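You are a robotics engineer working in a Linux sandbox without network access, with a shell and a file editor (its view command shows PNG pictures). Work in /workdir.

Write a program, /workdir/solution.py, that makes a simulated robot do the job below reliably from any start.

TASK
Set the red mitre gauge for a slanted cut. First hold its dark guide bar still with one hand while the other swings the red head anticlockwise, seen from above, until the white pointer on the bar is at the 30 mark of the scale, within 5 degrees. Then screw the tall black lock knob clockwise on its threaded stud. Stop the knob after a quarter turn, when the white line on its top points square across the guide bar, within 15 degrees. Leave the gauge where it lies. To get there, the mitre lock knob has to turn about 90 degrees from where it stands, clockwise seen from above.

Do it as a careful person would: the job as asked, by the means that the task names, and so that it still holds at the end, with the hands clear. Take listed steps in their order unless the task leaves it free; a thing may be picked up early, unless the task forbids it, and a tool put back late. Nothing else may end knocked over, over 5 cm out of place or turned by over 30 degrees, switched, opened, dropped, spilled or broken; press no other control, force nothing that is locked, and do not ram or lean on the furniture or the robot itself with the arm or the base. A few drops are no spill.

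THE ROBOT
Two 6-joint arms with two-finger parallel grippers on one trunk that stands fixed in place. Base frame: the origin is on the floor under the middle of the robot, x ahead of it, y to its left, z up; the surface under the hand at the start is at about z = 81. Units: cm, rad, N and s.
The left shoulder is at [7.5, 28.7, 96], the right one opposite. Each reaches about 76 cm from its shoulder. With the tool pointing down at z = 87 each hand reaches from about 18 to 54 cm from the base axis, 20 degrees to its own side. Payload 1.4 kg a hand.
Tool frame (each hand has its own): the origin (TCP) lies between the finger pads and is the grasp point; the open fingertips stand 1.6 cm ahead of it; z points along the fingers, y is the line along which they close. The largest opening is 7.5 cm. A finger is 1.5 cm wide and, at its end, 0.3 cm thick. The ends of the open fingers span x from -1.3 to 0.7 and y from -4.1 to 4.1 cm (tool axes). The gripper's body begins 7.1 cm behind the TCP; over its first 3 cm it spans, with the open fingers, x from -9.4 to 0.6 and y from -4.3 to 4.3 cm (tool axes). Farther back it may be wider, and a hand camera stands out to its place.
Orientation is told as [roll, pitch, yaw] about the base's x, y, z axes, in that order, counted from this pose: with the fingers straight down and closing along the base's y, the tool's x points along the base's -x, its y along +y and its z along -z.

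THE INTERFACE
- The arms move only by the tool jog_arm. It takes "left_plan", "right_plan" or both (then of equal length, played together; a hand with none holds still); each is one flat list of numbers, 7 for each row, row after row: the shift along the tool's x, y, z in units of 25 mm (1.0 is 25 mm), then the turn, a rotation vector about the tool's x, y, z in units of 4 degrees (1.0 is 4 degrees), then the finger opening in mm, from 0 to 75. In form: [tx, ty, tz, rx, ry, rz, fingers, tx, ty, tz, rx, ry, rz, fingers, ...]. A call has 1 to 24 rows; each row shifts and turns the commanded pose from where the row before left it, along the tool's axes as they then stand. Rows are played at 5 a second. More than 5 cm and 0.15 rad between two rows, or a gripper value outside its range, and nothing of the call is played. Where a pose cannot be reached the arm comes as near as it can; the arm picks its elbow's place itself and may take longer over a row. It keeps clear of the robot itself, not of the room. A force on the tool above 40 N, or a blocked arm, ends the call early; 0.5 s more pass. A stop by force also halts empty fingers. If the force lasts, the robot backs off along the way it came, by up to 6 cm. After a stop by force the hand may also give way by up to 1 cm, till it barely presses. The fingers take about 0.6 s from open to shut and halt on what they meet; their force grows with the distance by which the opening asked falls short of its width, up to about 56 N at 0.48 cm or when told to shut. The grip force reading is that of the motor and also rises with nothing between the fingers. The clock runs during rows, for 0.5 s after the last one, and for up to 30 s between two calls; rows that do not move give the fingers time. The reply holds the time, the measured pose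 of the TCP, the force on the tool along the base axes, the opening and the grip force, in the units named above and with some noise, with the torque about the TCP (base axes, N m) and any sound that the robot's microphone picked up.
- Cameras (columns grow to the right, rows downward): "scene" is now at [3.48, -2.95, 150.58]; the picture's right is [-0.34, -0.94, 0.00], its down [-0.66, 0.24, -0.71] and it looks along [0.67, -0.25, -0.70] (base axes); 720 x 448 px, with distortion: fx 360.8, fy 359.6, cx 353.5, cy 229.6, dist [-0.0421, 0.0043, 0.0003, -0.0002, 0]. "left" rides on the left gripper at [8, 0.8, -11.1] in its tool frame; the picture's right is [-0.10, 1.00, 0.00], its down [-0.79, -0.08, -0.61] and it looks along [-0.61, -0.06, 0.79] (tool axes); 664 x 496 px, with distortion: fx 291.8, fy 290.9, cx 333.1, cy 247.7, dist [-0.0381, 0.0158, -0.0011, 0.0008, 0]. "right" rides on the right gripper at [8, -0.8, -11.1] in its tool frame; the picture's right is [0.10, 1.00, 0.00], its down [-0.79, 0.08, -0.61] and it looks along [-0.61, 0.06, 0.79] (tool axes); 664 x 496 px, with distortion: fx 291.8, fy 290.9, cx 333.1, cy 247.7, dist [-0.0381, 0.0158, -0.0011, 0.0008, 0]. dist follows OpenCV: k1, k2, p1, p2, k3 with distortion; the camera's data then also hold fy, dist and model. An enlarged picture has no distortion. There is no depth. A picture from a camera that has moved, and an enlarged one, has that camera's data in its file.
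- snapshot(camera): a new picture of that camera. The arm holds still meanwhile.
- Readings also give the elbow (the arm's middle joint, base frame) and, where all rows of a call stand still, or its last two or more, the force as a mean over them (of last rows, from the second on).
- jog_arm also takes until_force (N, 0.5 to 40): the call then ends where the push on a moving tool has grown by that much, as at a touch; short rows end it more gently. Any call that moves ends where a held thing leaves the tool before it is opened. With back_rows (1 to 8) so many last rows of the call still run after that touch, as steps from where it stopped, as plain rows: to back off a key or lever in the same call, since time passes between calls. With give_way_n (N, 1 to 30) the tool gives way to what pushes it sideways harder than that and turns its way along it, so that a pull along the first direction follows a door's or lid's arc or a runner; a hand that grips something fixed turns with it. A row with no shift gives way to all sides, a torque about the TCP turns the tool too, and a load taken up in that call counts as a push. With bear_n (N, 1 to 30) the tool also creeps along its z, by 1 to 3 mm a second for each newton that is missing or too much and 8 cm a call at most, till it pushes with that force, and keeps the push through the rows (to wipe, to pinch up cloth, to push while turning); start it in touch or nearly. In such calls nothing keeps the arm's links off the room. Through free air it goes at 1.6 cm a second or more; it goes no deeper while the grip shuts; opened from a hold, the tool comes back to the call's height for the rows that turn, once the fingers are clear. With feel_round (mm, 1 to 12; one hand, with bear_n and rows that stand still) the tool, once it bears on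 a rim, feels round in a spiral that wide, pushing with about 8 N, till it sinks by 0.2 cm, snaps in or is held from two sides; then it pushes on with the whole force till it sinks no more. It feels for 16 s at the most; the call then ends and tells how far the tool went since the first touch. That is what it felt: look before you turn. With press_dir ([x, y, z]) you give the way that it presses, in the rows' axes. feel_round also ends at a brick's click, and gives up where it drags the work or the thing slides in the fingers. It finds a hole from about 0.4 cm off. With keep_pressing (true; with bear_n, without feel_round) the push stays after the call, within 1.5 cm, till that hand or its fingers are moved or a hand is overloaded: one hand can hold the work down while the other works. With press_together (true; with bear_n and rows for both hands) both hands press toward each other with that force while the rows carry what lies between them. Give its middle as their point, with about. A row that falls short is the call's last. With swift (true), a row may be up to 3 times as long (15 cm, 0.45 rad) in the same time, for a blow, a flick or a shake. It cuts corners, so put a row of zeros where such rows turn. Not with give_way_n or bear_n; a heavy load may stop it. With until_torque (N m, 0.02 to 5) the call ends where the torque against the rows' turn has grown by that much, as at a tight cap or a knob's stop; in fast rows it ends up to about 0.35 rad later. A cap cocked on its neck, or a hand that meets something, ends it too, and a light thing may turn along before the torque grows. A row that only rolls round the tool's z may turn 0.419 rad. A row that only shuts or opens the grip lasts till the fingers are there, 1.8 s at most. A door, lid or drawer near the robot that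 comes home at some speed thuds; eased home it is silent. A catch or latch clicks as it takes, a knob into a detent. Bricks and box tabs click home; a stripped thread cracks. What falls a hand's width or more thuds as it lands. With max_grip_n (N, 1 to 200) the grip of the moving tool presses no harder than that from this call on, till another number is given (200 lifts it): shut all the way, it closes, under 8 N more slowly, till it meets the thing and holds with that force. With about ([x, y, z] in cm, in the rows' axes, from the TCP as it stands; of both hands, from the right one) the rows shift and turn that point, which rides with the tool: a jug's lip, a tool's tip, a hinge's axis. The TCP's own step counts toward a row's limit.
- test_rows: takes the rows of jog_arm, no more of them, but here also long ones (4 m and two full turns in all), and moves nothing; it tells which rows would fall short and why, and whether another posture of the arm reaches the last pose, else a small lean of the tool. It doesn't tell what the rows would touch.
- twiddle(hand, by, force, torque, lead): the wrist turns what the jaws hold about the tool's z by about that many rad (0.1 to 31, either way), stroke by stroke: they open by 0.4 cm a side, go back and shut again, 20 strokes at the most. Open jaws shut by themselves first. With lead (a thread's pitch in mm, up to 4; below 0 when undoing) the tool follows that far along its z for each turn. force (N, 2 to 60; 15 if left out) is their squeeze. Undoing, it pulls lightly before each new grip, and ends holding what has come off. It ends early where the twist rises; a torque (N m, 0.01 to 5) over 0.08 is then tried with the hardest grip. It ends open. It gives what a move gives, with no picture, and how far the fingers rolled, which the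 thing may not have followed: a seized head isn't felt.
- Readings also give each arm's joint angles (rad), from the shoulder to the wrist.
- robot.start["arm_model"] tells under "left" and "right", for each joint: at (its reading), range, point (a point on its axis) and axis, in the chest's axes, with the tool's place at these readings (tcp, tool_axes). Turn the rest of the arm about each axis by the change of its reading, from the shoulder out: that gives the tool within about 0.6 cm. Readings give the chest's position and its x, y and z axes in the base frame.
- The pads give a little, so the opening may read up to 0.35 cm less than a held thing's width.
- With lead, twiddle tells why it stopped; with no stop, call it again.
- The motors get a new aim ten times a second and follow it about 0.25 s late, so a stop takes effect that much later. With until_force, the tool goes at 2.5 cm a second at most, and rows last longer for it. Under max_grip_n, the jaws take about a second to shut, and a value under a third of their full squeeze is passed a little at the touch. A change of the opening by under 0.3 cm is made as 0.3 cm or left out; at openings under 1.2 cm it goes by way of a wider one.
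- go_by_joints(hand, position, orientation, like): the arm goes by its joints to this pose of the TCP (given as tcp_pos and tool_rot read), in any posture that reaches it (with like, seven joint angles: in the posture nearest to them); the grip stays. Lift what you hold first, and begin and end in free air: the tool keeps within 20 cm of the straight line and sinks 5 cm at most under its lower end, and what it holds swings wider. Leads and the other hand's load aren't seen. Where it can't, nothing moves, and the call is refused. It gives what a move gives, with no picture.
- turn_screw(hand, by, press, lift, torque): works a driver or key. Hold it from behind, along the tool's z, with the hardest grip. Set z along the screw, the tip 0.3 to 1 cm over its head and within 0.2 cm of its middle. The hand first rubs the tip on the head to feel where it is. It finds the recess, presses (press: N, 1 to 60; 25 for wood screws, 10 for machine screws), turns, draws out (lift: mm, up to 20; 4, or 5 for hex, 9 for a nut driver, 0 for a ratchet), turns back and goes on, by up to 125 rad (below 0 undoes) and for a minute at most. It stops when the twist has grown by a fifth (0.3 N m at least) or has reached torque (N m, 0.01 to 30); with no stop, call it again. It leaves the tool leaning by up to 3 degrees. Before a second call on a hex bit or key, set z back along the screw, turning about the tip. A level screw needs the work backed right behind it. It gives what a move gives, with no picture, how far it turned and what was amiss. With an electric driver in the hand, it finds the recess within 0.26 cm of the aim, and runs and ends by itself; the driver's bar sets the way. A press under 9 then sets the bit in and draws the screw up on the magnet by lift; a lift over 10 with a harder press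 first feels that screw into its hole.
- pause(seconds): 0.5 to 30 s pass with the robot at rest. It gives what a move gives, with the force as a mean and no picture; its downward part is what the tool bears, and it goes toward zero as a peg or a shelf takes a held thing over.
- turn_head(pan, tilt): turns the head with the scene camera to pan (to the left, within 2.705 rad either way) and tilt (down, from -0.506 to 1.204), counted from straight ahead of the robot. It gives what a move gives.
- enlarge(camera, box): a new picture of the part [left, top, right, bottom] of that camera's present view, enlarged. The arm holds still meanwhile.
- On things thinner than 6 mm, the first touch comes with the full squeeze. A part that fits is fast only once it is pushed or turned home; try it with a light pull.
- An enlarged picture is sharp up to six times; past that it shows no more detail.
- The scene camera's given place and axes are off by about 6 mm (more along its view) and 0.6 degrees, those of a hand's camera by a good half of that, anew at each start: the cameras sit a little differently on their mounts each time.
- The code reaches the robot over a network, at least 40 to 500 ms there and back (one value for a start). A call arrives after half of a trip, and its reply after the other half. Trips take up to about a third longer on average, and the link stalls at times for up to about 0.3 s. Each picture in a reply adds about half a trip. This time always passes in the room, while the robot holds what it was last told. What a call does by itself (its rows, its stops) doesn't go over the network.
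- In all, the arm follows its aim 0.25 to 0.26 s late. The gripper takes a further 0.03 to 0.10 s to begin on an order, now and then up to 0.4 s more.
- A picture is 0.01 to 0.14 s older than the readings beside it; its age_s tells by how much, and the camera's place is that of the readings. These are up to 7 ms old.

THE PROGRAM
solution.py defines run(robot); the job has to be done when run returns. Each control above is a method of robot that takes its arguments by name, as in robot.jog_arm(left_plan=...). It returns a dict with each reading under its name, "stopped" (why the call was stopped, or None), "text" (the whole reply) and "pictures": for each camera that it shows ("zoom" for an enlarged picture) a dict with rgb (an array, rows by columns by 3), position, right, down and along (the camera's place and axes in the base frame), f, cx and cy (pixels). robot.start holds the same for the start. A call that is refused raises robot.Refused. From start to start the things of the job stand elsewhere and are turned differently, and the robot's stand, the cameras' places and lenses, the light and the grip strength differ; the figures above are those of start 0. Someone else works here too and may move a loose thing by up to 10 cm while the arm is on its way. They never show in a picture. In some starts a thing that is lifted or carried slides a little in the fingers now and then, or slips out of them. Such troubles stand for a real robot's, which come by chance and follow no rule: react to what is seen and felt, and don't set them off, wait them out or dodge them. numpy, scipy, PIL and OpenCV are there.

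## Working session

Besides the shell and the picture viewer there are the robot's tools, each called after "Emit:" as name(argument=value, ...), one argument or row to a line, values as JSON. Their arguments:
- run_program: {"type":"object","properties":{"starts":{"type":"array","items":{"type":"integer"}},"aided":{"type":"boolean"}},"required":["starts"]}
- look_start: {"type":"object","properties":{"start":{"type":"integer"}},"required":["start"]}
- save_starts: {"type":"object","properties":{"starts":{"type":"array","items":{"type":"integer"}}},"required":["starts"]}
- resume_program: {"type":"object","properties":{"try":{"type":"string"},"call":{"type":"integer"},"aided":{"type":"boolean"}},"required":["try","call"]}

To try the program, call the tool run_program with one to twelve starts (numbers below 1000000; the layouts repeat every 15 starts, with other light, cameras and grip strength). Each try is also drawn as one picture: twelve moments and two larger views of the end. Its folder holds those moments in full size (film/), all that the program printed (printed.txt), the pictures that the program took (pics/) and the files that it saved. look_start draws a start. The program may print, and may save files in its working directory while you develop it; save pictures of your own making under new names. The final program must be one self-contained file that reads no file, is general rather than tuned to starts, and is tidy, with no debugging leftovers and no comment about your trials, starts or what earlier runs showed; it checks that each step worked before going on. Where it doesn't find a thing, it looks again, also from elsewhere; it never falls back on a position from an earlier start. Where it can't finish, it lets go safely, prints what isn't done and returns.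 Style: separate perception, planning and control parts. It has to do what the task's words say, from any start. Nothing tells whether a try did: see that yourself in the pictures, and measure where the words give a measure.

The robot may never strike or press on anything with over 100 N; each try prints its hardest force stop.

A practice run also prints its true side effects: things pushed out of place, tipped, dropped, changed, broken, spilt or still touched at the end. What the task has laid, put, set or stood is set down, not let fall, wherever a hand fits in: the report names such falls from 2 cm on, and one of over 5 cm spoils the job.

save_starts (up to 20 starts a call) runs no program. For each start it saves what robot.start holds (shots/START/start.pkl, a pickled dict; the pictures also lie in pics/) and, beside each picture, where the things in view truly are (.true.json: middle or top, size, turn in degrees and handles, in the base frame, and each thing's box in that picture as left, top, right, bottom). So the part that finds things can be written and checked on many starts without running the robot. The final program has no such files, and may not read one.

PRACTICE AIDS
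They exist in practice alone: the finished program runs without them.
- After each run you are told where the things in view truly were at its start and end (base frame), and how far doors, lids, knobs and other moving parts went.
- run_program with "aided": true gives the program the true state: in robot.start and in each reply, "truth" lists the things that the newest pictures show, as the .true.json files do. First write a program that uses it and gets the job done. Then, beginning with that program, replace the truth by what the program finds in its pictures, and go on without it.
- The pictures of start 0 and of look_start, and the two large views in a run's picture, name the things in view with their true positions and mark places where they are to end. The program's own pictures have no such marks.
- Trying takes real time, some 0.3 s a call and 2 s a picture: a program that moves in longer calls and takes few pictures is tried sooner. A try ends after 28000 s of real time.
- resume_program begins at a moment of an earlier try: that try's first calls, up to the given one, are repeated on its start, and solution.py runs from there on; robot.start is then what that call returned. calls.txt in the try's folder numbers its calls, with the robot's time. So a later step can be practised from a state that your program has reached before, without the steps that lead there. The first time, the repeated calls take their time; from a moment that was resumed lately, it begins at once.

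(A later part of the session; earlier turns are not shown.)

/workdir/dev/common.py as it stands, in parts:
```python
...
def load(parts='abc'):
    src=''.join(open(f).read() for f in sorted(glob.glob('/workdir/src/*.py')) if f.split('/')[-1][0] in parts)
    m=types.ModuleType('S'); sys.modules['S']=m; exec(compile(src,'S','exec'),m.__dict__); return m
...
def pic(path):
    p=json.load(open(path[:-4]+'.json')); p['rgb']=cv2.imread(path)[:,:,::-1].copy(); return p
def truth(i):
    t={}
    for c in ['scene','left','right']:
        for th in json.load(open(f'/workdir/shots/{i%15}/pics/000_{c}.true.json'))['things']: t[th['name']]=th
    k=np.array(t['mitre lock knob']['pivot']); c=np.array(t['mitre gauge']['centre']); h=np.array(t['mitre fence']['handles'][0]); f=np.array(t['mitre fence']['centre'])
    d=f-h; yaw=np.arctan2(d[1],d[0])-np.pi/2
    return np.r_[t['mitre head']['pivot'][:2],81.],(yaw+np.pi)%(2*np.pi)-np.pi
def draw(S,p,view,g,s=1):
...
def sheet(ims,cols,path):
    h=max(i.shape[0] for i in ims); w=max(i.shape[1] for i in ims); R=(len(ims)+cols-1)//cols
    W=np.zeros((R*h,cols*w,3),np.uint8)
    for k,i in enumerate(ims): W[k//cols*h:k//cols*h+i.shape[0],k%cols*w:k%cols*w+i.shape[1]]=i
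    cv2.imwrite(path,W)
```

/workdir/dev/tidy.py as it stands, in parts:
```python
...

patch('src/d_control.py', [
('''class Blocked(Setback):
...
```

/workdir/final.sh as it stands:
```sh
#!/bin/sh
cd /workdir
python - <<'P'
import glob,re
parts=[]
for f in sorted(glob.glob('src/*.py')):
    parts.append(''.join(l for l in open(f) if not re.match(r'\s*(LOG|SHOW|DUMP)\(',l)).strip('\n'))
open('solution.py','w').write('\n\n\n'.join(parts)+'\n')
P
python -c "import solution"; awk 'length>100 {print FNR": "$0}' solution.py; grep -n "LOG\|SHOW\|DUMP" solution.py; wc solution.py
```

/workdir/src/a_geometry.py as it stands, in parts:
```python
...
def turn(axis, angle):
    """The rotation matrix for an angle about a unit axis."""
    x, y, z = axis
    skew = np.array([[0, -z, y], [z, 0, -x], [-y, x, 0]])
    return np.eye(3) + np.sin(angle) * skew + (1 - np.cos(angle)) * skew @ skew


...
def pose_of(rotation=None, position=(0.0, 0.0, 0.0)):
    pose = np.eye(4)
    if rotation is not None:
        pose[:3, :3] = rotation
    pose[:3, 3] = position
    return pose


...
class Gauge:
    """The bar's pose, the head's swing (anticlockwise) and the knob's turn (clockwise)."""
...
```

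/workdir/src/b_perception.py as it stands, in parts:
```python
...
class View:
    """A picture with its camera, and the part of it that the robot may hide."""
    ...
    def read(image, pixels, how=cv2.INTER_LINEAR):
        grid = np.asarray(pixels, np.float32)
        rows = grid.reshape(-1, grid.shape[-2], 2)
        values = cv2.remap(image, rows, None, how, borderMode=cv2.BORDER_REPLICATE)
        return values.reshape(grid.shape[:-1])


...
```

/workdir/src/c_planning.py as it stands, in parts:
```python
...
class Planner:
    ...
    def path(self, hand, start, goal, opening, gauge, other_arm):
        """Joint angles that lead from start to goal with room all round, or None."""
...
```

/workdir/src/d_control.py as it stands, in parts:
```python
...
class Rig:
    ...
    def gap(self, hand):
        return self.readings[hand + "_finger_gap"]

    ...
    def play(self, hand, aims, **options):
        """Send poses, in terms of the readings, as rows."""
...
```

```bash
cd /workdir && sed -n '/^# Control/,$p' solution.py
```

```text
# Control
# ======================================================================================

class Setback(Exception):
    """A step did not go as planned, and may be tried again."""


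class Unfinished(Exception):
    """The job cannot go on."""


class Rig:
    """The robot with its newest readings, and moves in terms of where the tools truly are."""
    FAST, SLOW = (2.5, 0.1), (0.5, 0.05)   # cm and rad in one row

    def __init__(self, robot):
        self.robot, self.readings = robot, robot.start
        self.arms = {hand: TrueArm(robot.start, hand) for hand in HANDS}
        self.aims = {hand: self.read_pose(hand) for hand in HANDS}
        self.trims = {hand: np.zeros(6) for hand in HANDS}
        self.grips = dict.fromkeys(HANDS, FULL_OPENING)
        cameras = {hand: camera_pose(robot.start["pictures"][hand]) for hand in HANDS}
        self.mounts = {hand: np.linalg.inv(self.read_pose(hand)) @ cameras[hand] for hand in HANDS}

    def read_pose(self, hand):
        rotation = Rotation.from_euler("xyz", self.readings[hand + "_tool_rot"]).as_matrix()
        return pose_of(rotation @ FINGERS_DOWN, self.readings[hand + "_tcp_pos"])

    def joints(self, hand):
        """The joint angles, taken from the tool's pose where that agrees: it reads more finely."""
        read = np.array(self.readings[hand + "_joint angles"])[Arm.MOVING]
        solved = self.arms[hand].model.inverse(self.read_pose(hand))
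        return solved if solved is not None and np.abs(solved - read).max() < 0.1 else read

    def tool(self, hand):
        return self.arms[hand].tool(self.joints(hand))

    def lag(self, hand):
        """How far the tool is held back from its aim, seen from above."""
        return np.linalg.norm((self.aims[hand] - self.read_pose(hand))[:2, 3])

    def gap(self, hand):
        return self.readings[hand + "_finger_gap"]

    def spheres(self, hand):
        return self.arms[hand].spheres(self.joints(hand), self.gap(hand))

    def picture(self, camera):
        return self.robot.snapshot(camera=camera)["pictures"][camera]

    def rows(self, hand, aims):
        plan = []
        for before, aim in zip([self.aims[hand], *aims], aims):
            step = np.linalg.inv(before) @ aim
            shift, rotation = step[:3, 3] / 2.5, to_rotvec(step[:3, :3]) / (4 * DEG)
            plan += [*shift, *rotation, 10 * self.grips[hand]]
        return {hand + "_plan": [round(float(number), 5) for number in plan]}

    def play(self, hand, aims, **options):
        """Send poses, in terms of the readings, as rows."""
        for first in range(0, len(aims), 24):
            batch = aims[first:first + 24]
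            self.readings = self.robot.jog_arm(**self.rows(hand, batch), **options)
            self.aims[hand] = batch[-1]
            short = self.readings.get(f"{hand} hand out of reach, approached as far as the arm can")
            if self.readings["stopped"] or short:
                self.aims[hand] = self.read_pose(hand)
                raise Setback(f"the {hand} arm stopped: {self.readings['stopped'] or short}")

    def follow(self, hand, waypoints, pace):
        """Go through joint angles, evenly in the joints and within the pace."""
        model = self.arms[hand].model
        joints = model.inverse(self.aims[hand])
        joints = self.joints(hand) if joints is None else joints
        aims = []
        for goal in np.array(waypoints) + self.trims[hand]:
            poses = [model.forward(q)[0] for q in np.linspace(joints, goal, 9)]
            longest = max((apart(a, b) / pace).max() for a, b in zip(poses, poses[1:]))
            count = max(1, int(np.ceil(8 * longest)))
            aims += [model.forward(q)[0] for q in np.linspace(joints, goal, count + 1)[1:]]
            joints = goal
        self.play(hand, aims)

    def move(self, hand, poses, pace):
        """Bring the tool through true poses."""
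        waypoints = [self.arms[hand].reach(pose) for pose in poses]
        if any(joints is None for joints in waypoints):
            raise Setback(f"the {hand} arm cannot reach its place")
        self.follow(hand, waypoints, pace)

    def settle(self, hand, poses, pace):
        """Move, then aim past the last pose by as much as the soft joints trail it."""
        self.move(hand, poses, pace)
        for _ in range(3):
            distance, angle = apart(poses[-1], self.tool(hand))
            if distance < 0.2 and angle < 1.5 * DEG:
                return
            trim = self.trims[hand] + 0.8 * (self.arms[hand].reach(poses[-1]) - self.joints(hand))
            self.trims[hand] = trim.clip(-0.04, 0.04)
            self.move(hand, poses[-1:], self.SLOW)

    def set_grip(self, hand, opening, force=200):
        self.grips[hand] = opening
        self.play(hand, [self.aims[hand]] * 4, max_grip_n=force)
        return self.gap(hand)


class Worker:
    """Does the job step by step, and keeps what is known of the gauge."""
    HEAD_POSES = [(0, 0.98), (-0.4, 0.9), (0.4, 0.9), (0, 1.2), (-0.8, 0.8), (0.8, 0.8), (0, 0.7)]

    def __init__(self, robot):
        self.robot, self.rig = robot, Rig(robot)
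        self.gauge = self.planner = self.head_pose = self.box = None
        self.turned = 0.0   # how far the whole gauge has been turned to free its fence
        self.engaged = {}   # the grasp of each hand that is down at the gauge
        self.failed = []    # jobs that went wrong

    def rest_joints(self, hand):
        side = 1 if hand == "left" else -1
        rotation = turn(UP, 0.45 * side) @ turn([0, 1, 0], -0.5) @ FINGERS_DOWN
        return self.rig.arms[hand].model.inverse(pose_of(rotation, [28, 43 * side, 104]))

    def prepare(self):
        """Take the arms out of the head camera's view and check how the hand cameras sit."""
        rig = self.rig
        for hand in HANDS:
            rig.follow(hand, [self.rest_joints(hand)], Rig.FAST)
            pictures = [self.robot.start["pictures"][hand], rig.picture(hand)]
            rig.mounts[hand] = true_mount(pictures, rig.mounts[hand])

    # ---- Looking

    def scene_view(self, picture):
        view = View(picture)
        for hand in HANDS:
            view.hide(self.rig.spheres(hand), 1.0)
        return view

    def close_view(self):
        return self.scene_view(self.robot.enlarge(camera="scene", box=self.box)["pictures"]["zoom"])

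    def hand_view(self, hand):
        tool = self.rig.tool(hand)
        view = View(self.rig.picture(hand), tool @ self.rig.mounts[hand])
        view.hide(hand_spheres(tool, self.rig.gap(hand), camera=False), 0.2)
        view.hide(self.rig.spheres(other(hand)), 1.0)
        return view

    def survey(self):
        """Find the gauge with the head camera and read both of its angles."""
        for pan, tilt in self.HEAD_POSES * 2:
            if self.head_pose != (pan, tilt):
                self.robot.turn_head(pan=pan, tilt=tilt)
                self.head_pose = (pan, tilt)
            overview = self.scene_view(self.rig.picture("scene"))
            for _, pivot, heading in search_heads(overview)[:2]:
                self.box = overview.box_round(pivot + 2 * UP, 16)
                gauge = read_gauge(self.close_view(), pivot, heading)
                if gauge is None:
                    continue
                if self.gauge and gauge.shift_from(self.gauge) > 1.5:
                    self.failed.clear()
                self.gauge = gauge
                self.planner = Planner(self.rig.arms, find_clutter(overview, gauge), self.failed)
                return
        raise Unfinished("the gauge was not found")

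    def register(self, hand, roughly=False):
        """Learn from the hand's camera where the hand truly is beside the gauge."""
        tool, view = self.rig.tool(hand), self.hand_view(hand)
        fit = locate(view, self.gauge, tool[:3, 3], roughly)
        if fit:
            seen = self.gauge.pose @ np.linalg.inv(fit.gauge.pose) @ tool
            noise = fit.covariance[:6, :6] + np.diag([0.05] * 3 + [0.003] * 3) ** 2
            self.rig.arms[hand].learn(self.rig.joints(hand), seen, noise)
        elif roughly:
            raise Setback(f"the {hand} hand's camera does not show the gauge")
        else:
            self.check_place()

    def check_place(self):
        if has_moved(self.close_view(), self.gauge):
            raise Setback("the gauge is not where it was")

    def look_at_swing(self, expected):
        """The head's swing, as a mean over the cameras that show it."""
        guess = replace(self.gauge, swing=expected)
        fits = [read_swing(self.close_view(), guess, guess.pivot, 0.25)]
        for hand in HANDS:
            fits.append(read_swing(self.hand_view(hand), guess, self.rig.tool(hand)[:3, 3], 0.5))
        readings = [(fit.gauge.swing, 1 / fit.covariance[6, 6]) for fit in fits if fit]
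        swings, weights = zip(*readings or [(expected, 1)])
        return np.average(swings, weights=weights)

    # ---- Moving

    def travel(self, hand, goal, opening):
        rig, path = self.rig, None
        if goal is not None:
            path = self.planner.path(hand, rig.joints(hand), goal, max(opening, rig.gap(hand)),
                                     self.gauge, rig.spheres(other(hand)))
        if path is None:
            raise Setback(f"there is no clear way for the {hand} arm")
        rig.trims[hand], rig.grips[hand] = np.zeros(6), opening
        rig.follow(hand, path, Rig.FAST)

    def approach(self, job):
        """Bring a hand to just above its place, looking on the way."""
        rig, hand, grasp = self.rig, job.hand, job.grasp
        lookout = self.planner.lookout(job, self.gauge, rig.mounts[hand], rig.spheres(other(hand)))
        self.travel(hand, lookout, grasp.opening)
        if not self.engaged:
            self.check_place()
        self.register(hand, roughly=True)
        self.travel(hand, rig.arms[hand].reach(grasp.off(self.gauge, HOVER)), grasp.opening)
        self.register(hand)
        self.engaged[hand] = grasp
        rig.move(hand, grasp.way(self.gauge, HOVER, 5), Rig.SLOW)
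        self.register(hand)

    def withdraw(self, hand):
        """Let go, back away from the gauge and go to rest."""
        rig, grasp = self.rig, self.engaged.pop(hand, None)
        if grasp:
            if rig.grips[hand] != grasp.opening:
                rig.set_grip(hand, grasp.opening)
            part = rig.tool(hand) @ np.linalg.inv(grasp.pose)
            poses = [part @ grasp.backed(back) for back in np.linspace(0, HOVER, 5)]
            way = [joints for joints in map(rig.arms[hand].reach, poses) if joints is not None]
            rig.trims[hand] = np.zeros(6)
            rig.follow(hand, way, Rig.SLOW)
        if np.abs(rig.joints(hand) - self.rest_joints(hand)).max() > 0.1:
            self.travel(hand, self.rest_joints(hand), rig.grips[hand])

    # ---- The steps

    def hold_bar(self, job):
        """Lower the fingertips till they touch; then grip the bar, or bear down on it."""
        rig, hand, grasp = self.rig, job.hand, job.grasp
        self.approach(job)
        rig.settle(hand, grasp.way(self.gauge, 5, 2.5), Rig.SLOW)
        level, sinking = grasp.on(self.gauge)[2, 3], False
        rig.move(hand, grasp.way(self.gauge, 2.5, 1), Rig.SLOW)
        for depth in np.arange(0.4, 3.0, 0.4):
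            before = rig.tool(hand)[2, 3]
            rig.move(hand, [shifted(grasp.off(self.gauge, 1), -depth * UP)], Rig.SLOW)
            height = rig.tool(hand)[2, 3]
            if sinking and before - height < 0.12 and height - level < 0.6:
                break
            sinking = sinking or before - height > 0.2
        else:
            raise Setback(f"the {hand} fingers did not come down at the bar")
        depth += -0.3 if grasp.width else 0.8
        rig.move(hand, [shifted(grasp.off(self.gauge, 1), -depth * UP)], Rig.SLOW)
        rig.set_grip(hand, 0)
        self.check_hold(job)

    def check_hold(self, job):
        """Pinching fingers must have the part's width between them, pressing ones its height."""
        hand, grasp = job.hand, job.grasp
        sunk = 0 if grasp.width else grasp.on(self.gauge)[2, 3] - self.rig.tool(hand)[2, 3]
        if abs(self.rig.gap(hand) - grasp.width) > 0.45 or sunk > 0.45:
            raise Setback(f"the {hand} hand does not hold the {grasp.part}")

    def stroke(self, job, start, end):
        """Carry a hand round with its part, from one state of the gauge to another."""
        angle = abs(end.swing - start.swing) + abs(end.screw - start.screw)
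        shares = np.linspace(0, 1, int(angle / (5 * DEG)) + 2)[1:]
        poses = [job.grasp.on(between(start, end, share)) for share in shares]
        self.rig.move(job.hand, poses, Rig.SLOW)

    def swing_head(self, job, hold, goal):
        """Push the head round bit by bit, by as much as the cameras show is left."""
        sense = np.sign(goal.swing - self.gauge.swing)
        self.approach(job)
        self.rig.move(job.hand, job.grasp.way(self.gauge, 5, 0), Rig.SLOW)
        play = job.grasp.stand_off / job.grasp.pose[1, 3]
        aim = replace(self.gauge, swing=self.gauge.swing - play)
        while (left := sense * (goal.swing - self.gauge.swing)) > 0.7 * DEG:
            step = np.clip(left, 1.5 * DEG, max(3 * DEG, 0.85 * left))
            pushed, aim = aim, replace(aim, swing=aim.swing + sense * step)
            self.check_hold(hold)
            self.stroke(job, pushed, aim)
            before = self.gauge.swing
            expected = sense * max(sense * before, sense * aim.swing - 2 * DEG)
            self.gauge = replace(self.gauge, swing=self.look_at_swing(expected))
            gained = sense * (self.gauge.swing - before)
            if gained < 0.3 * step and sense * (aim.swing - self.gauge.swing) > 12 * DEG:
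                if self.rig.lag(job.hand) < 0.9:
                    raise Setback("the fingers have missed the head")
                self.withdraw(job.hand)
                self.make_room(hold)
                return

    def make_room(self, hold):
        """Turn the held gauge on the spot, just far enough for a blocked fence to swing on."""
        if SWUNG.is_well_met(self.gauge):
            return
        angle = SWUNG.error(self.gauge) + np.sign(SWUNG.error(self.gauge)) * 3 * DEG
        self.turned += abs(angle)
        if self.turned > 22 * DEG:
            raise Unfinished("something stands in the way of the fence")
        print(f"The fence is blocked: turning the whole gauge by {abs(angle) / DEG:.0f} degrees.")
        self.check_hold(hold)
        hand = hold.hand
        motions = [about(self.gauge.pivot, turn(UP, -angle * k / 4)) for k in range(1, 5)]
        self.rig.trims[hand] = np.zeros(6)
        self.rig.move(hand, [motion @ self.rig.tool(hand) for motion in motions], Rig.SLOW)
        self.gauge = self.gauge.moved(motions[-1])

    def screw_knob(self, job, hold, goal):
        """Grip the knob by two flats and turn it, a little further for the give of the hand."""
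        self.approach(job)
        self.rig.settle(job.hand, job.grasp.way(self.gauge, 5, 3), Rig.SLOW)
        self.rig.settle(job.hand, job.grasp.way(self.gauge, 3, 0), Rig.SLOW)
        self.rig.set_grip(job.hand, 0, force=30)
        self.check_hold(job)
        if hold.grasp:
            self.check_hold(hold)
        further = np.sign(goal.screw - self.gauge.screw) * 4 * DEG
        self.stroke(job, self.gauge, replace(goal, screw=goal.screw + further))
        self.gauge = goal

    def attempt(self, goal, hold, work):
        """Hold the bar, turn the head or the knob by one stroke, and let go."""
        job = hold
        try:
            if hold.grasp:
                self.hold_bar(hold)
            job = work
            if work.grasp.part == "head":
                self.swing_head(work, hold, goal)
            else:
                self.screw_knob(work, hold, goal)
        except Setback as setback:
            print(f"Starting the step again: {setback}.")
            self.failed.append(job)
        self.withdraw(work.hand)
        self.withdraw(hold.hand)

    def adjust(self, setting):
        """Work on a part until the head camera shows it well within its tolerance."""
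        for _ in range(12):
            if setting.is_well_met(self.gauge):
                return
            step = self.planner.step(setting, self.gauge)
            if step is None:
                break
            self.attempt(*step)
            self.survey()
        if not setting.is_met(self.gauge):
            raise Unfinished(f"the hands could not bring the {setting.part} to its mark")

    def work(self):
        """Swing the head, then lock it. If it has slipped by then, unlock it and do both again."""
        self.prepare()
        self.survey()
        self.adjust(SWUNG)
        self.adjust(LOCKED)
        if not SWUNG.is_met(self.gauge):
            for setting in (UNLOCKED, SWUNG, LOCKED):
                self.adjust(setting)

    def let_go(self):
        """Take both hands away, the one that holds the bar last."""
        holding = [hand for hand, grasp in self.engaged.items() if grasp.part == "bar"]
        for hand in sorted(HANDS, key=holding.count) if self.gauge else ():
            try:
                self.withdraw(hand)
            except (Setback, self.robot.Refused) as trouble:
                print(f"The {hand} hand is not back at rest: {trouble}.")


def report(gauge):
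    if gauge is None:
        print("Not done: neither the head nor the knob is set.")
        return
    for setting in (SWUNG, LOCKED):
        verdict = "Done" if setting.is_met(gauge) else "Not done"
        angle = setting.goal - setting.error(gauge)
        print(f"{verdict}: the {setting.part} is at {angle / DEG:.1f} degrees; "
              f"its mark is {setting.goal / DEG:.0f}.")


def run(robot):
    worker = Worker(robot)
    try:
        worker.work()
    except (Setback, Unfinished, robot.Refused) as trouble:
        print(f"Stopped: {trouble}.")
        worker.let_go()
    report(worker.gauge)
```

```bash
cd /workdir && python - <<'E'
p='src/d_control.py'; s=open(p).read()
a='''        self.play(hand, [self.aims[hand]] * 4, max_grip_n=force)
        return self.gap(hand)
'''
assert a in s
s=s.replace(a,'''        self.play(hand, [self.aims[hand]] * 4, max_grip_n=force)
''')
open(p,'w').write(s)
E
grep -n "set_grip" src/d_control.py; ./final.sh
```

```text
103:    def set_grip(self, hand, opening, force=200):
230:                rig.set_grip(hand, grasp.opening)
261:        rig.set_grip(hand, 0)
327:        self.rig.set_grip(job.hand, 0, force=30)
 1399  7950 65826 solution.py
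```

Emit:
run_program(
  starts=[107,111,105,108,109,112],
)

```text
start 107: the program ran to its end; ended at 176 s after 90 calls; force stops 0; side effects: none; picture: runs/016_start107/film.png
truly, at the start (base frame, cm): mitre gauge middle [40.8, 4.8, 81.4], turned 125.0 degrees; mitre head middle [42.3, 2.7, 83.4], turned to 0.0 degrees (shut 0.0, open 45.0); mitre lock knob middle [44.5, -0.5, 87.0], turned to 0.0 degrees (shut 0.0, open 120.0); mitre fence middle [40.4, 5.4, 84.4], slid to 0.0 (shut 0.0, open 5.0); left fence knob middle [39.7, 0.2, 84.8], turned to 120.0 degrees (shut 0.0, open 120.0); right fence knob middle [45.6, 4.3, 84.8], turned to 120.0 degrees (shut 0.0, open 120.0); sharpener crank middle [50.9, -30.0, 89.7], turned to 0.0 degrees (shut 0.0, open 360.0); shavings drawer middle [57.0, -29.5, 82.8], slid to 0.0 (shut 0.0, open 4.0); pencil middle [30.0, 50.0, 81.4], turned -90.0 degrees
truly, at the end (base frame, cm): mitre gauge middle [40.8, 4.8, 81.4], turned 125.0 degrees; mitre head middle [42.8, 3.3, 83.4], turned to 30.4 degrees (shut 0.0, open 45.0); mitre lock knob middle [44.5, -0.6, 87.0], turned to 91.5 degrees (shut 0.0, open 120.0); pencil middle [30.0, 50.0, 81.4], turned -90.0 degrees; sharpener crank middle [50.9, -30.0, 89.7], turned to 0.0 degrees (shut 0.0, open 360.0); short pine board middle [40.0, -60.0, 81.9], turned -88.0 degrees; shavings drawer middle [57.0, -29.5, 82.8], slid to 0.0 (shut 0.0, open 4.0); small white panel middle [63.5, 44.0, 83.4], turned -92.0 degrees; large white panel middle [63.0, 45.0, 81.8], turned -89.0 degrees; steel rod middle [64.0, -43.2, 81.5], turned -5.0 degrees; steel flat bar middle [64.0, -49.0, 81.3], turned 2.0 degrees; mitre fence middle [39.8, 4.7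, 84.4], slid to 0.0 (shut 0.0, open 5.0); right fence knob middle [44.8, 6.3, 84.8], turned to 120.0 degrees (shut 0.0, open 120.0); sanding block middle [62.0, -63.0, 82.5], turned -70.0 degrees
truly, parts that move: mitre head turns from 0 (shut) to 45 (open) degrees: 0 at the start, -0.1 to 30.5 on the way, 30.4 at the end; mitre lock knob turns from 0 (shut) to 120 (open) degrees: 0 at the start, 0 to 91.5 on the way, 91.5 at the end; mitre fence slides from 0 (shut) to 50 (open) mm: 0 at the start, 0 to 0 on the way, 0 at the end; left fence knob turns from 0 (shut) to 120 (open) degrees: 120 at the start, 120 to 120 on the way, 120 at the end; right fence knob turns from 0 (shut) to 120 (open) degrees: 120 at the start, 120 to 120 on the way, 120 at the end; sharpener crank turns from 0 (shut) to 360 (open) degrees: 0 at the start, 0 to 0 on the way, 0 at the end; shavings drawer slides from 0 (shut) to 40 (open) mm: 0 at the start, 0 to 0 on the way, 0 at the end; blue tape hook slides from 0 (shut) to 40 (open) mm: -0 at the start, -0 to -0 on the way, -0 at the end
Done: the head is at 30.6 degrees; its mark is 30.
Done: the knob is at 91.4 degrees; its mark is 90.

start 111: the program ran to its end; ended at 309 s after 136 calls; force stops 0; side effects: none; picture: runs/016_start111/film.png
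truly, at the start (base frame, cm): mitre gauge middle [40.4, 13.6, 81.4], turned -88.0 degrees; mitre head middle [40.4, 16.2, 83.4], turned to 0.0 degrees (shut 0.0, open 45.0); mitre lock knob middle [40.2, 20.1, 87.0], turned to 0.0 degrees (shut 0.0, open 120.0); right fence knob middle [36.7, 16.6, 84.8], turned to 120.0 degrees (shut 0.0, open 120.0); mitre fence middle [40.4, 12.9, 84.4], slid to 0.0 (shut 0.0, open 5.0); left fence knob middle [43.9, 16.8, 84.8], turned to 120.0 degrees (shut 0.0, open 120.0); pencil middle [35.0, 50.0, 81.4], turned -90.0 degrees; sharpener crank middle [55.9, -30.0, 89.7], turned to 0.0 degrees (shut 0.0, open 360.0)
truly, at the end (base frame, cm): mitre gauge middle [40.6, 13.7, 81.4], turned -96.0 degrees; mitre head middle [40.1, 16.1, 83.4], turned to 29.1 degrees (shut 0.0, open 45.0); mitre lock knob middle [41.3, 20.1, 87.0], turned to 92.3 degrees (shut 0.0, open 120.0); pencil middle [35.0, 50.0, 81.4], turned -90.0 degrees; short pine board middle [45.0, -60.0, 81.9], turned -88.0 degrees; right fence knob middle [36.6, 15.2, 84.8], turned to 120.0 degrees (shut 0.0, open 120.0); left fence knob middle [43.2, 18.0, 84.8], turned to 120.0 degrees (shut 0.0, open 120.0); sharpener crank middle [55.9, -30.0, 89.7], turned to 0.0 degrees (shut 0.0, open 360.0); mitre fence middle [41.4, 13.1, 84.4], slid to -0.0 (shut 0.0, open 5.0); shavings drawer middle [62.0, -29.5, 82.8], slid to 0.0 (shut 0.0, open 4.0); small white panel middle [68.5, 44.0, 83.4], turned -92.0 degrees; large white panel middle [68.0, 45.0, 81.8], turned -89.0 degrees
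truly, parts that move: mitre head turns from 0 (shut) to 45 (open) degrees: 0 at the start, 0 to 29.4 on the way, 29.1 at the end; mitre lock knob turns from 0 (shut) to 120 (open) degrees: 0 at the start, 0 to 92.3 on the way, 92.3 at the end; right fence knob turns from 0 (shut) to 120 (open) degrees: 120 at the start, 120 to 120 on the way, 120 at the end; mitre fence slides from 0 (shut) to 50 (open) mm: 0 at the start, 0 to 0 on the way, -0 at the end; left fence knob turns from 0 (shut) to 120 (open) degrees: 120 at the start, 120 to 120 on the way, 120 at the end; sharpener crank turns from 0 (shut) to 360 (open) degrees: 0 at the start, 0 to 0 on the way, 0 at the end; shavings drawer slides from 0 (shut) to 40 (open) mm: 0 at the start, 0 to 0 on the way, 0 at the end
The fence is blocked: turning the whole gauge by 10 degrees.
Done: the head is at 29.1 degrees; its mark is 30.
Done: the knob is at 91.8 degrees; its mark is 90.

start 105: the program ran to its end; ended at 698 s after 315 calls; force stops 0; side effects: none; picture: runs/016_start105/film.png
truly, at the start (base frame, cm): mitre gauge middle [56.6, -0.1, 81.4], turned 176.0 degrees; mitre head middle [59.2, -0.3, 83.4], turned to 0.0 degrees (shut 0.0, open 45.0); mitre lock knob middle [63.1, -0.6, 87.0], turned to 0.0 degrees (shut 0.0, open 120.0); sharpener crank middle [50.9, -30.0, 89.7], turned to 0.0 degrees (shut 0.0, open 360.0); mitre fence middle [55.9, -0.1, 84.4], slid to 0.0 (shut 0.0, open 5.0); left fence knob middle [59.5, -3.9, 84.8], turned to 120.0 degrees (shut 0.0, open 120.0); shavings drawer middle [57.0, -29.5, 82.8], slid to 0.0 (shut 0.0, open 4.0); right fence knob middle [60.0, 3.2, 84.8], turned to 120.0 degrees (shut 0.0, open 120.0); pencil middle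 [30.0, 50.0, 81.4], turned -90.0 degrees
truly, at the end (base frame, cm): mitre gauge middle [56.7, -0.2, 81.4], turned 176.0 degrees; mitre head middle [59.2, -0.3, 83.4], turned to -0.3 degrees (shut 0.0, open 45.0); mitre lock knob middle [63.2, -0.6, 87.0], turned to 0.0 degrees (shut 0.0, open 120.0); pencil middle [30.0, 50.0, 81.4], turned -90.0 degrees; sharpener crank middle [50.9, -30.0, 89.7], turned to 0.0 degrees (shut 0.0, open 360.0); short pine board middle [40.0, -60.0, 81.9], turned -88.0 degrees; shavings drawer middle [57.0, -29.5, 82.8], slid to 0.0 (shut 0.0, open 4.0); small white panel middle [63.5, 44.0, 83.4], turned -92.0 degrees; large white panel middle [63.0, 45.0, 81.8], turned -89.0 degrees; steel rod middle [64.0, -43.2, 81.5], turned -5.0 degrees; steel flat bar middle [64.0, -49.0, 81.3], turned 2.0 degrees; sanding block middle [62.0, -63.0, 82.5], turned -70.0 degrees
truly, parts that move: mitre head turns from 0 (shut) to 45 (open) degrees: 0 at the start, -0.6 to 0.3 on the way, -0.3 at the end; mitre lock knob turns from 0 (shut) to 120 (open) degrees: 0 at the start, 0 to 0 on the way, 0 at the end; sharpener crank turns from 0 (shut) to 360 (open) degrees: 0 at the start, 0 to 0 on the way, 0 at the end; mitre fence slides from 0 (shut) to 50 (open) mm: 0 at the start, 0 to 0 on the way, 0 at the end; left fence knob turns from 0 (shut) to 120 (open) degrees: 120 at the start, 120 to 120 on the way, 120 at the end; shavings drawer slides from 0 (shut) to 40 (open) mm: 0 at the start, 0 to 0 on the way, 0 at the end; right fence knob turns from 0 (shut) to 120 (open) degrees: 120 at the start, 120 to 120 on the way, 120 at the end
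Starting the step again: the left hand's camera does not show the gauge.
Starting the step again: the left hand's camera does not show the gauge.
Starting the step again: the left hand's camera does not show the gauge.
Starting the step again: the left hand's camera does not show the gauge.
Starting the step again: the left hand's camera does not show the gauge.
Starting the step again: the left hand's camera does not show the gauge.
Starting the step again: the left hand's camera does not show the gauge.
Starting the step again: the left hand's camera does not show the gauge.
Starting the step again: the left hand's camera does not show the gauge.
Starting the step again: the left hand's camera does not show the gauge.
Starting the step again: the left hand's camera does not show the gauge.
Starting the step again: the left hand's camera does not show the gauge.
Stopped: the hands could not bring the head to its mark.
Not done: the head is at -0.5 degrees; its mark is 30.
Not done: the knob is at 0.3 degrees; its mark is 90.

start 108: the program ran to its end; ended at 355 s after 137 calls; force stops 0; side effects: none; picture: runs/016_start108/film.png
truly, at the start (base frame, cm): mitre gauge middle [37.0, -12.1, 81.4], turned -76.0 degrees; mitre head middle [36.4, -9.6, 83.4], turned to 0.0 degrees (shut 0.0, open 45.0); mitre lock knob middle [35.4, -5.8, 87.0], turned to 0.0 degrees (shut 0.0, open 120.0); right fence knob middle [32.8, -9.9, 84.8], turned to 120.0 degrees (shut 0.0, open 120.0); mitre fence middle [37.2, -12.8, 84.4], slid to 0.0 (shut 0.0, open 5.0); left fence knob middle [39.8, -8.1, 84.8], turned to 120.0 degrees (shut 0.0, open 120.0); sharpener crank middle [50.9, -35.0, 89.7], turned to 0.0 degrees (shut 0.0, open 360.0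); shavings drawer middle [57.0, -34.5, 82.8], slid to 0.0 (shut 0.0, open 4.0)
truly, at the end (base frame, cm): mitre gauge middle [37.0, -12.0, 81.4], turned -76.0 degrees; mitre head middle [35.7, -9.9, 83.4], turned to 30.1 degrees (shut 0.0, open 45.0); mitre lock knob middle [35.4, -5.7, 87.0], turned to 91.2 degrees (shut 0.0, open 120.0); pencil middle [30.0, 45.0, 81.4], turned -90.0 degrees; sharpener crank middle [50.9, -35.0, 89.7], turned to 0.0 degrees (shut 0.0, open 360.0); short pine board middle [40.0, -65.0, 81.9], turned -88.0 degrees; right fence knob middle [32.7, -12.0, 84.8], turned to 120.0 degrees (shut 0.0, open 120.0); shavings drawer middle [57.0, -34.5, 82.8], slid to 0.0 (shut 0.0, open 4.0); mitre fence middle [38.0, -12.3, 84.4], slid to 0.0 (shut 0.0, open 5.0); blue tape hook middle [51.4, 69.9, 82.8], slid to -0.0 (shut 0.0, open 4.0); left fence knob middle [37.9, -7.0, 84.8], turned to 120.0 degrees (shut 0.0, open 120.0); small white panel middle [63.5, 39.0, 83.4], turned -92.0 degrees; large white panel middle [63.0, 40.0, 81.8], turned -89.0 degrees; steel rod middle [64.0, -48.2, 81.5], turned -5.0 degrees; blue tape lock middle [54.9, 69.0, 82.8], slid to 0.0 (shut 0.0, open 0.7); steel flat bar middle [64.0, -54.0, 81.3], turned 2.0 degrees
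truly, parts that move: mitre head turns from 0 (shut) to 45 (open) degrees: 0 at the start, -0.2 to 30.3 on the way, 30.1 at the end; mitre lock knob turns from 0 (shut) to 120 (open) degrees: 0 at the start, 0 to 91.2 on the way, 91.2 at the end; right fence knob turns from 0 (shut) to 120 (open) degrees: 120 at the start, 120 to 120 on the way, 120 at the end; mitre fence slides from 0 (shut) to 50 (open) mm: 0 at the start, 0 to 0 on the way, 0 at the end; left fence knob turns from 0 (shut) to 120 (open) degrees: 120 at the start, 120 to 120 on the way, 120 at the end; sharpener crank turns from 0 (shut) to 360 (open) degrees: 0 at the start, 0 to 0 on the way, 0 at the end; shavings drawer slides from 0 (shut) to 40 (open) mm: 0 at the start, 0 to 0 on the way, 0 at the end; blue tape hook slides from 0 (shut) to 40 (open) mm: -0 at the start, -0 to -0 on the way, -0 at the end
Starting the step again: the left hand's camera does not show the gauge.
Starting the step again: the left hand's camera does not show the gauge.
Done: the head is at 29.9 degrees; its mark is 30.
Done: the knob is at 90.7 degrees; its mark is 90.

start 109: the program ran to its end; ended at 265 s after 131 calls; force stops 0; side effects: none; picture: runs/016_start109/film.png
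truly, at the start (base frame, cm): mitre gauge middle [37.7, -21.3, 81.4], turned -148.0 degrees; mitre head middle [39.9, -20.0, 83.4], turned to 0.0 degrees (shut 0.0, open 45.0); mitre lock knob middle [43.3, -17.9, 87.0], turned to 0.0 degrees (shut 0.0, open 120.0); mitre fence middle [37.1, -21.7, 84.4], slid to 0.0 (shut 0.0, open 5.0); right fence knob middle [38.5, -16.6, 84.8], turned to 120.0 degrees (shut 0.0, open 120.0); left fence knob middle [42.3, -22.7, 84.8], turned to 120.0 degrees (shut 0.0, open 120.0); sharpener crank middle [50.9, -50.0, 89.7], turned to 0.0 degrees (shut 0.0, open 360.0); shavings drawer middle [57.0, -49.5, 82.8], slid to 0.0 (shut 0.0, open 4.0); pencil middle [30.0, 30.0, 81.4], turned -90.0 degrees
truly, at the end (base frame, cm): mitre gauge middle [38.0, -21.6, 81.4], turned -148.0 degrees; mitre head middle [39.6, -19.7, 83.4], turned to 29.2 degrees (shut 0.0, open 45.0); mitre lock knob middle [43.5, -18.1, 87.0], turned to 92.0 degrees (shut 0.0, open 120.0); pencil middle [30.0, 30.0, 81.4], turned -90.0 degrees; sharpener crank middle [50.9, -50.0, 89.7], turned to 0.0 degrees (shut 0.0, open 360.0); mitre fence middle [38.0, -22.5, 84.4], slid to -0.0 (shut 0.0, open 5.0); left fence knob middle [43.0, -20.9, 84.8], turned to 120.0 degrees (shut 0.0, open 120.0); right fence knob middle [36.7, -17.4, 84.8], turned to 120.0 degrees (shut 0.0, open 120.0); blue tape hook middle [51.4, 54.9, 82.8], slid to -0.0 (shut 0.0, open 4.0); blue tape lock middle [54.9, 54.0, 82.8], slid to 0.0 (shut 0.0, open 0.7); blue tape measure middle [54.5, 57.7, 83.0], turned -80.0 degrees; shavings drawer middle [57.0, -49.5, 82.8], slid to 0.0 (shut 0.0, open 4.0); short pine board middle [40.0, -80.0, 81.9], turned -88.0 degrees
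truly, parts that move: mitre head turns from 0 (shut) to 45 (open) degrees: 0 at the start, -0.1 to 29.5 on the way, 29.2 at the end; mitre lock knob turns from 0 (shut) to 120 (open) degrees: 0 at the start, 0 to 92 on the way, 92 at the end; mitre fence slides from 0 (shut) to 50 (open) mm: 0 at the start, 0 to 0 on the way, -0 at the end; right fence knob turns from 0 (shut) to 120 (open) degrees: 120 at the start, 120 to 120 on the way, 120 at the end; left fence knob turns from 0 (shut) to 120 (open) degrees: 120 at the start, 120 to 120 on the way, 120 at the end; sharpener crank turns from 0 (shut) to 360 (open) degrees: 0 at the start, 0 to 0 on the way, 0 at the end; shavings drawer slides from 0 (shut) to 40 (open) mm: 0 at the start, 0 to 0 on the way, 0 at the end; blue tape hook slides from 0 (shut) to 40 (open) mm: -0 at the start, -0 to -0 on the way, -0 at the end
Done: the head is at 29.1 degrees; its mark is 30.
Done: the knob is at 91.9 degrees; its mark is 90.

start 112: the program ran to its end; ended at 334 s after 169 calls; force stops 0; side effects: none; picture: runs/016_start112/film.png
truly, at the start (base frame, cm): mitre gauge middle [46.9, 1.3, 81.4], turned 148.0 degrees; mitre head middle [49.1, 0.0, 83.4], turned to 0.0 degrees (shut 0.0, open 45.0); mitre lock knob middle [52.5, -2.1, 87.0], turned to 0.0 degrees (shut 0.0, open 120.0); mitre fence middle [46.3, 1.7, 84.4], slid to 0.0 (shut 0.0, open 5.0); left fence knob middle [47.7, -3.4, 84.8], turned to 120.0 degrees (shut 0.0, open 120.0); right fence knob middle [51.5, 2.7, 84.8], turned to 120.0 degrees (shut 0.0, open 120.0); sharpener crank middle [50.9, -30.0, 89.7], turned to 0.0 degrees (shut 0.0, open 360.0); shavings drawer middle [57.0, -29.5, 82.8], slid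 to 0.0 (shut 0.0, open 4.0); pencil middle [30.0, 50.0, 81.4], turned -90.0 degrees
truly, at the end (base frame, cm): mitre gauge middle [46.9, 1.1, 81.4], turned 149.0 degrees; mitre head middle [49.3, 0.5, 83.4], turned to 29.5 degrees (shut 0.0, open 45.0); mitre lock knob middle [52.4, -2.3, 87.0], turned to 92.6 degrees (shut 0.0, open 120.0); pencil middle [30.0, 50.0, 81.4], turned -90.0 degrees; sharpener crank middle [50.9, -30.0, 89.7], turned to 0.0 degrees (shut 0.0, open 360.0); short pine board middle [40.0, -60.0, 81.9], turned -88.0 degrees; shavings drawer middle [57.0, -29.5, 82.8], slid to 0.0 (shut 0.0, open 4.0); small white panel middle [63.5, 44.0, 83.4], turned -92.0 degrees; large white panel middle [63.0, 45.0, 81.8], turned -89.0 degrees; steel rod middle [64.0, -43.2, 81.5], turned -5.0 degrees; steel flat bar middle [64.0, -49.0, 81.3], turned 2.0 degrees; sanding block middle [62.0, -63.0, 82.5], turned -70.0 degrees
truly, parts that move: mitre head turns from 0 (shut) to 45 (open) degrees: 0 at the start, -0.1 to 36.4 on the way, 29.5 at the end; mitre lock knob turns from 0 (shut) to 120 (open) degrees: 0 at the start, 0 to 92.6 on the way, 92.6 at the end; mitre fence slides from 0 (shut) to 50 (open) mm: 0 at the start, 0 to 0 on the way, 0 at the end; left fence knob turns from 0 (shut) to 120 (open) degrees: 120 at the start, 120 to 120 on the way, 120 at the end; right fence knob turns from 0 (shut) to 120 (open) degrees: 120 at the start, 120 to 120 on the way, 120 at the end; sharpener crank turns from 0 (shut) to 360 (open) degrees: 0 at the start, 0 to 0 on the way, 0 at the end; shavings drawer slides from 0 (shut) to 40 (open) mm: 0 at the start, 0 to 0 on the way, 0 at the end; blue tape hook slides from 0 (shut) to 40 (open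) mm: -0 at the start, -0 to -0 on the way, -0 at the end
Done: the head is at 29.5 degrees; its mark is 30.
Done: the knob is at 92.0 degrees; its mark is 90.
```

```bash
cd /workdir && ls runs/016_start105/pics | grep png | head -40 | tr '\n' ' '; head -50 runs/016_start105/calls.txt | cut -c1-140; ls runs/016_start108/pics | grep png | tr '\n' ' '; ls runs/016_start112/pics | grep png | tr '\n' ' '
```

```text
000_left.png 000_right.png 000_scene.png 002_left.png 005_right.png 007_scene.png 008_zoom.png 012_zoom.png 013_right.png 015_right.png 018_right.png 031_left.png 040_scene.png 041_zoom.png 044_zoom.png 045_right.png 047_right.png 049_right.png 065_left.png 073_scene.png 074_zoom.png 078_zoom.png 079_right.png 081_right.png 083_right.png 095_left.png 102_scene.png 103_zoom.png 107_zoom.png 108_right.png 110_right.png 112_right.png 123_left.png 131_scene.png 132_zoom.png 135_zoom.png 136_right.png 138_right.png 140_right.png 152_left.png 1 3.6 s jog_arm
2 3.7 s snapshot
3 7.5 s jog_arm
4 7.5 s snapshot
5 9.2 s turn_head
6 9.3 s snapshot
7 10.8 s enlarge
8 27.9 s jog_arm
9 29.1 s jog_arm
10 29.2 s enlarge
11 29.6 s snapshot
12 31.3 s jog_arm
13 31.4 s snapshot
14 33.7 s jog_arm
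15 33.8 s snapshot
16 35.7 s jog_arm
17 36.5 s jog_arm
18 38.2 s jog_arm
19 39.0 s jog_arm
20 39.8 s jog_arm
21 40.6 s jog_arm
22 41.4 s jog_arm
23 42.2 s jog_arm
24 43.8 s jog_arm
25 49.0 s jog_arm
26 49.1 s snapshot
27 54.3 s jog_arm
28 55.9 s jog_arm
29 61.1 s jog_arm
30 66.5 s jog_arm
31 67.5 s jog_arm
32 67.6 s snapshot
33 68.8 s enlarge
34 83.2 s jog_arm
35 83.2 s enlarge
36 83.7 s snapshot
37 85.5 s jog_arm
38 85.6 s snapshot
39 87.9 s jog_arm
40 88.0 s snapshot
41 89.9 s jog_arm
42 90.9 s jog_arm
43 91.7 s jog_arm
44 92.5 s jog_arm
45 94.3 s jog_arm
46 95.1 s jog_arm
47 95.8 s jog_arm
48 96.6 s jog_arm
49 97.4 s jog_arm
50 98.2 s jog_arm
000_left.png 000_right.png 000_scene.png 002_left.png 005_right.png 008_scene.png 009_zoom.png 012_zoom.png 013_right.png 015_right.png 018_right.png 033_left.png 041_scene.png 042_zoom.png 045_zoom.png 046_right.png 048_right.png 051_right.png 066_left.png 074_scene.png 075_zoom.png 078_zoom.png 079_right.png 081_right.png 083_right.png 096_left.png 099_left.png 101_left.png 102_zoom.png 106_zoom.png 107_left.png 108_right.png 110_zoom.png 111_left.png 112_right.png 121_scene.png 122_zoom.png 125_zoom.png 126_right.png 128_right.png 130_right.png 145_left.png 147_left.png 149_left.png 164_scene.png 165_zoom.png 000_left.png 000_right.png 000_scene.png 002_left.png 005_right.png 007_scene.png 008_zoom.png 012_zoom.png 013_right.png 015_right.png 018_right.png 030_left.png 032_left.png 034_left.png 038_zoom.png 039_left.png 040_right.png 043_zoom.png 044_left.png 045_right.png 048_zoom.png 049_left.png 050_right.png 060_scene.png 061_zoom.png 064_zoom.png 065_left.png 067_left.png 069_left.png 083_right.png 085_right.png 087_right.png 091_zoom.png 092_left.png 093_right.png 095_zoom.png 096_left.png 097_right.png 100_zoom.png 101_left.png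 102_right.png 104_zoom.png 105_left.png 106_right.png 108_zoom.png 109_left.png 110_right.png 118_scene.png 119_zoom.png 122_zoom.png 123_left.png 125_left.png 127_left.png 138_right.png 141_right.png 143_right.png 158_scene.png 159_zoom.png 161_zoom.png 162_left.png 165_left.png 167_left.png 178_right.png 180_right.png 182_right.png 196_scene.png 197_zoom.png 
```

View /workdir/runs/016_start105/film.png

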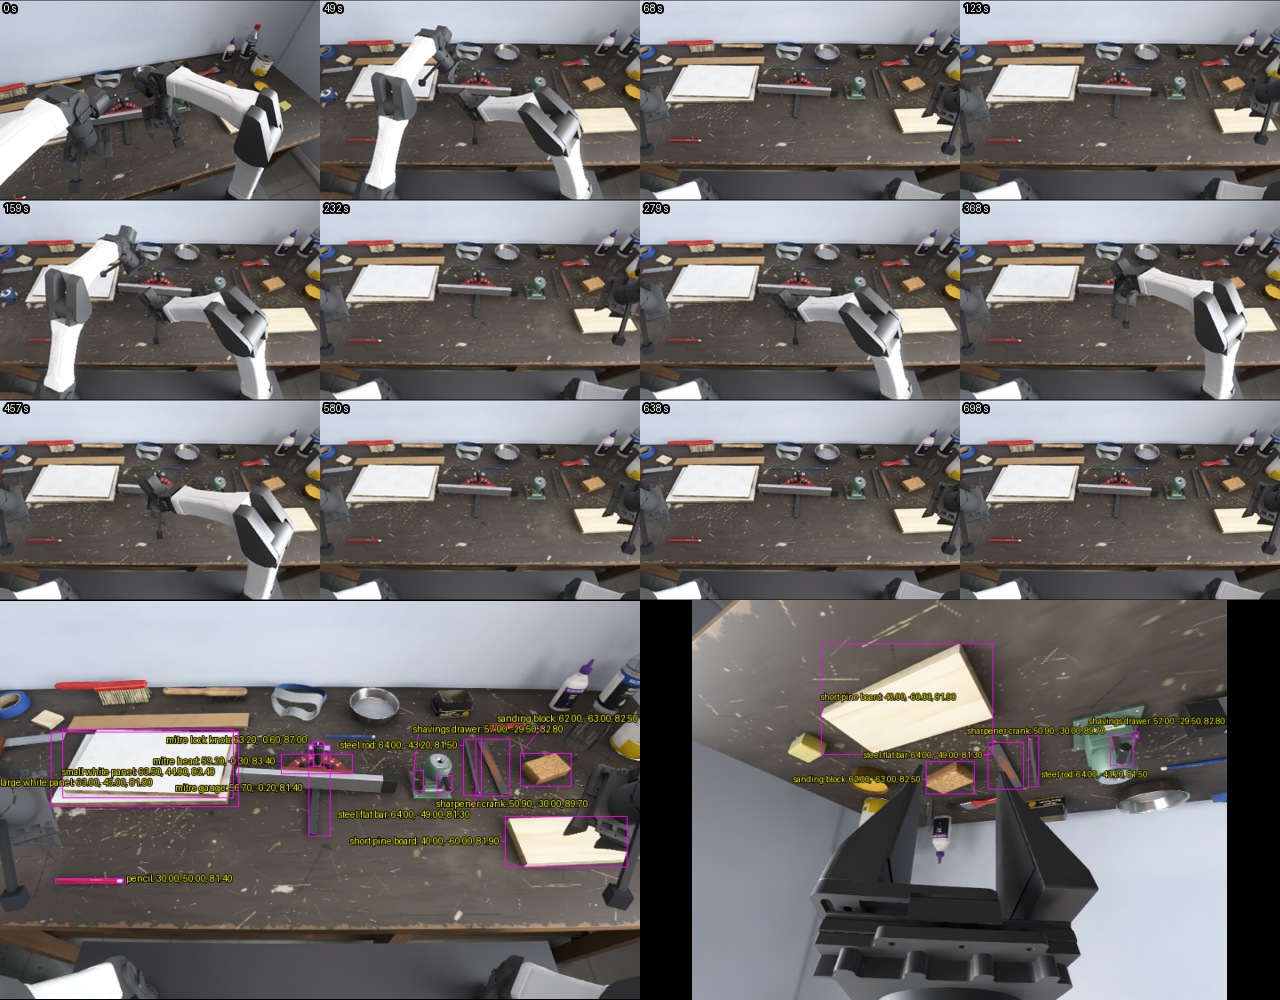

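```bash
cd /workdir && cat > dev/t21.py <<'E'
import sys,time; sys.path.insert(0,'/workdir/dev')
from common import *
S=load('abcd'); S.LOG=lambda *a: print(*a) if a else None
ims=[]
for run,names in (('016_start105',['031_left','065_left','095_left','123_left']),('016_start108',['033_left','066_left'])):
    i=int(run.split('start')[1]); p0,y=truth(i); g=S.Gauge(S.pose_of(S.turn(S.UP,y),p0))
    for n in names:
        p=pic(f'/workdir/runs/{run}/pics/{n}.png'); v=S.View(p)
        ims.append(draw(S,p,v,g))
sheet(ims,2,'/workdir/dev/a.png')
E
python dev/t21.py
```

```text
(no output)
```

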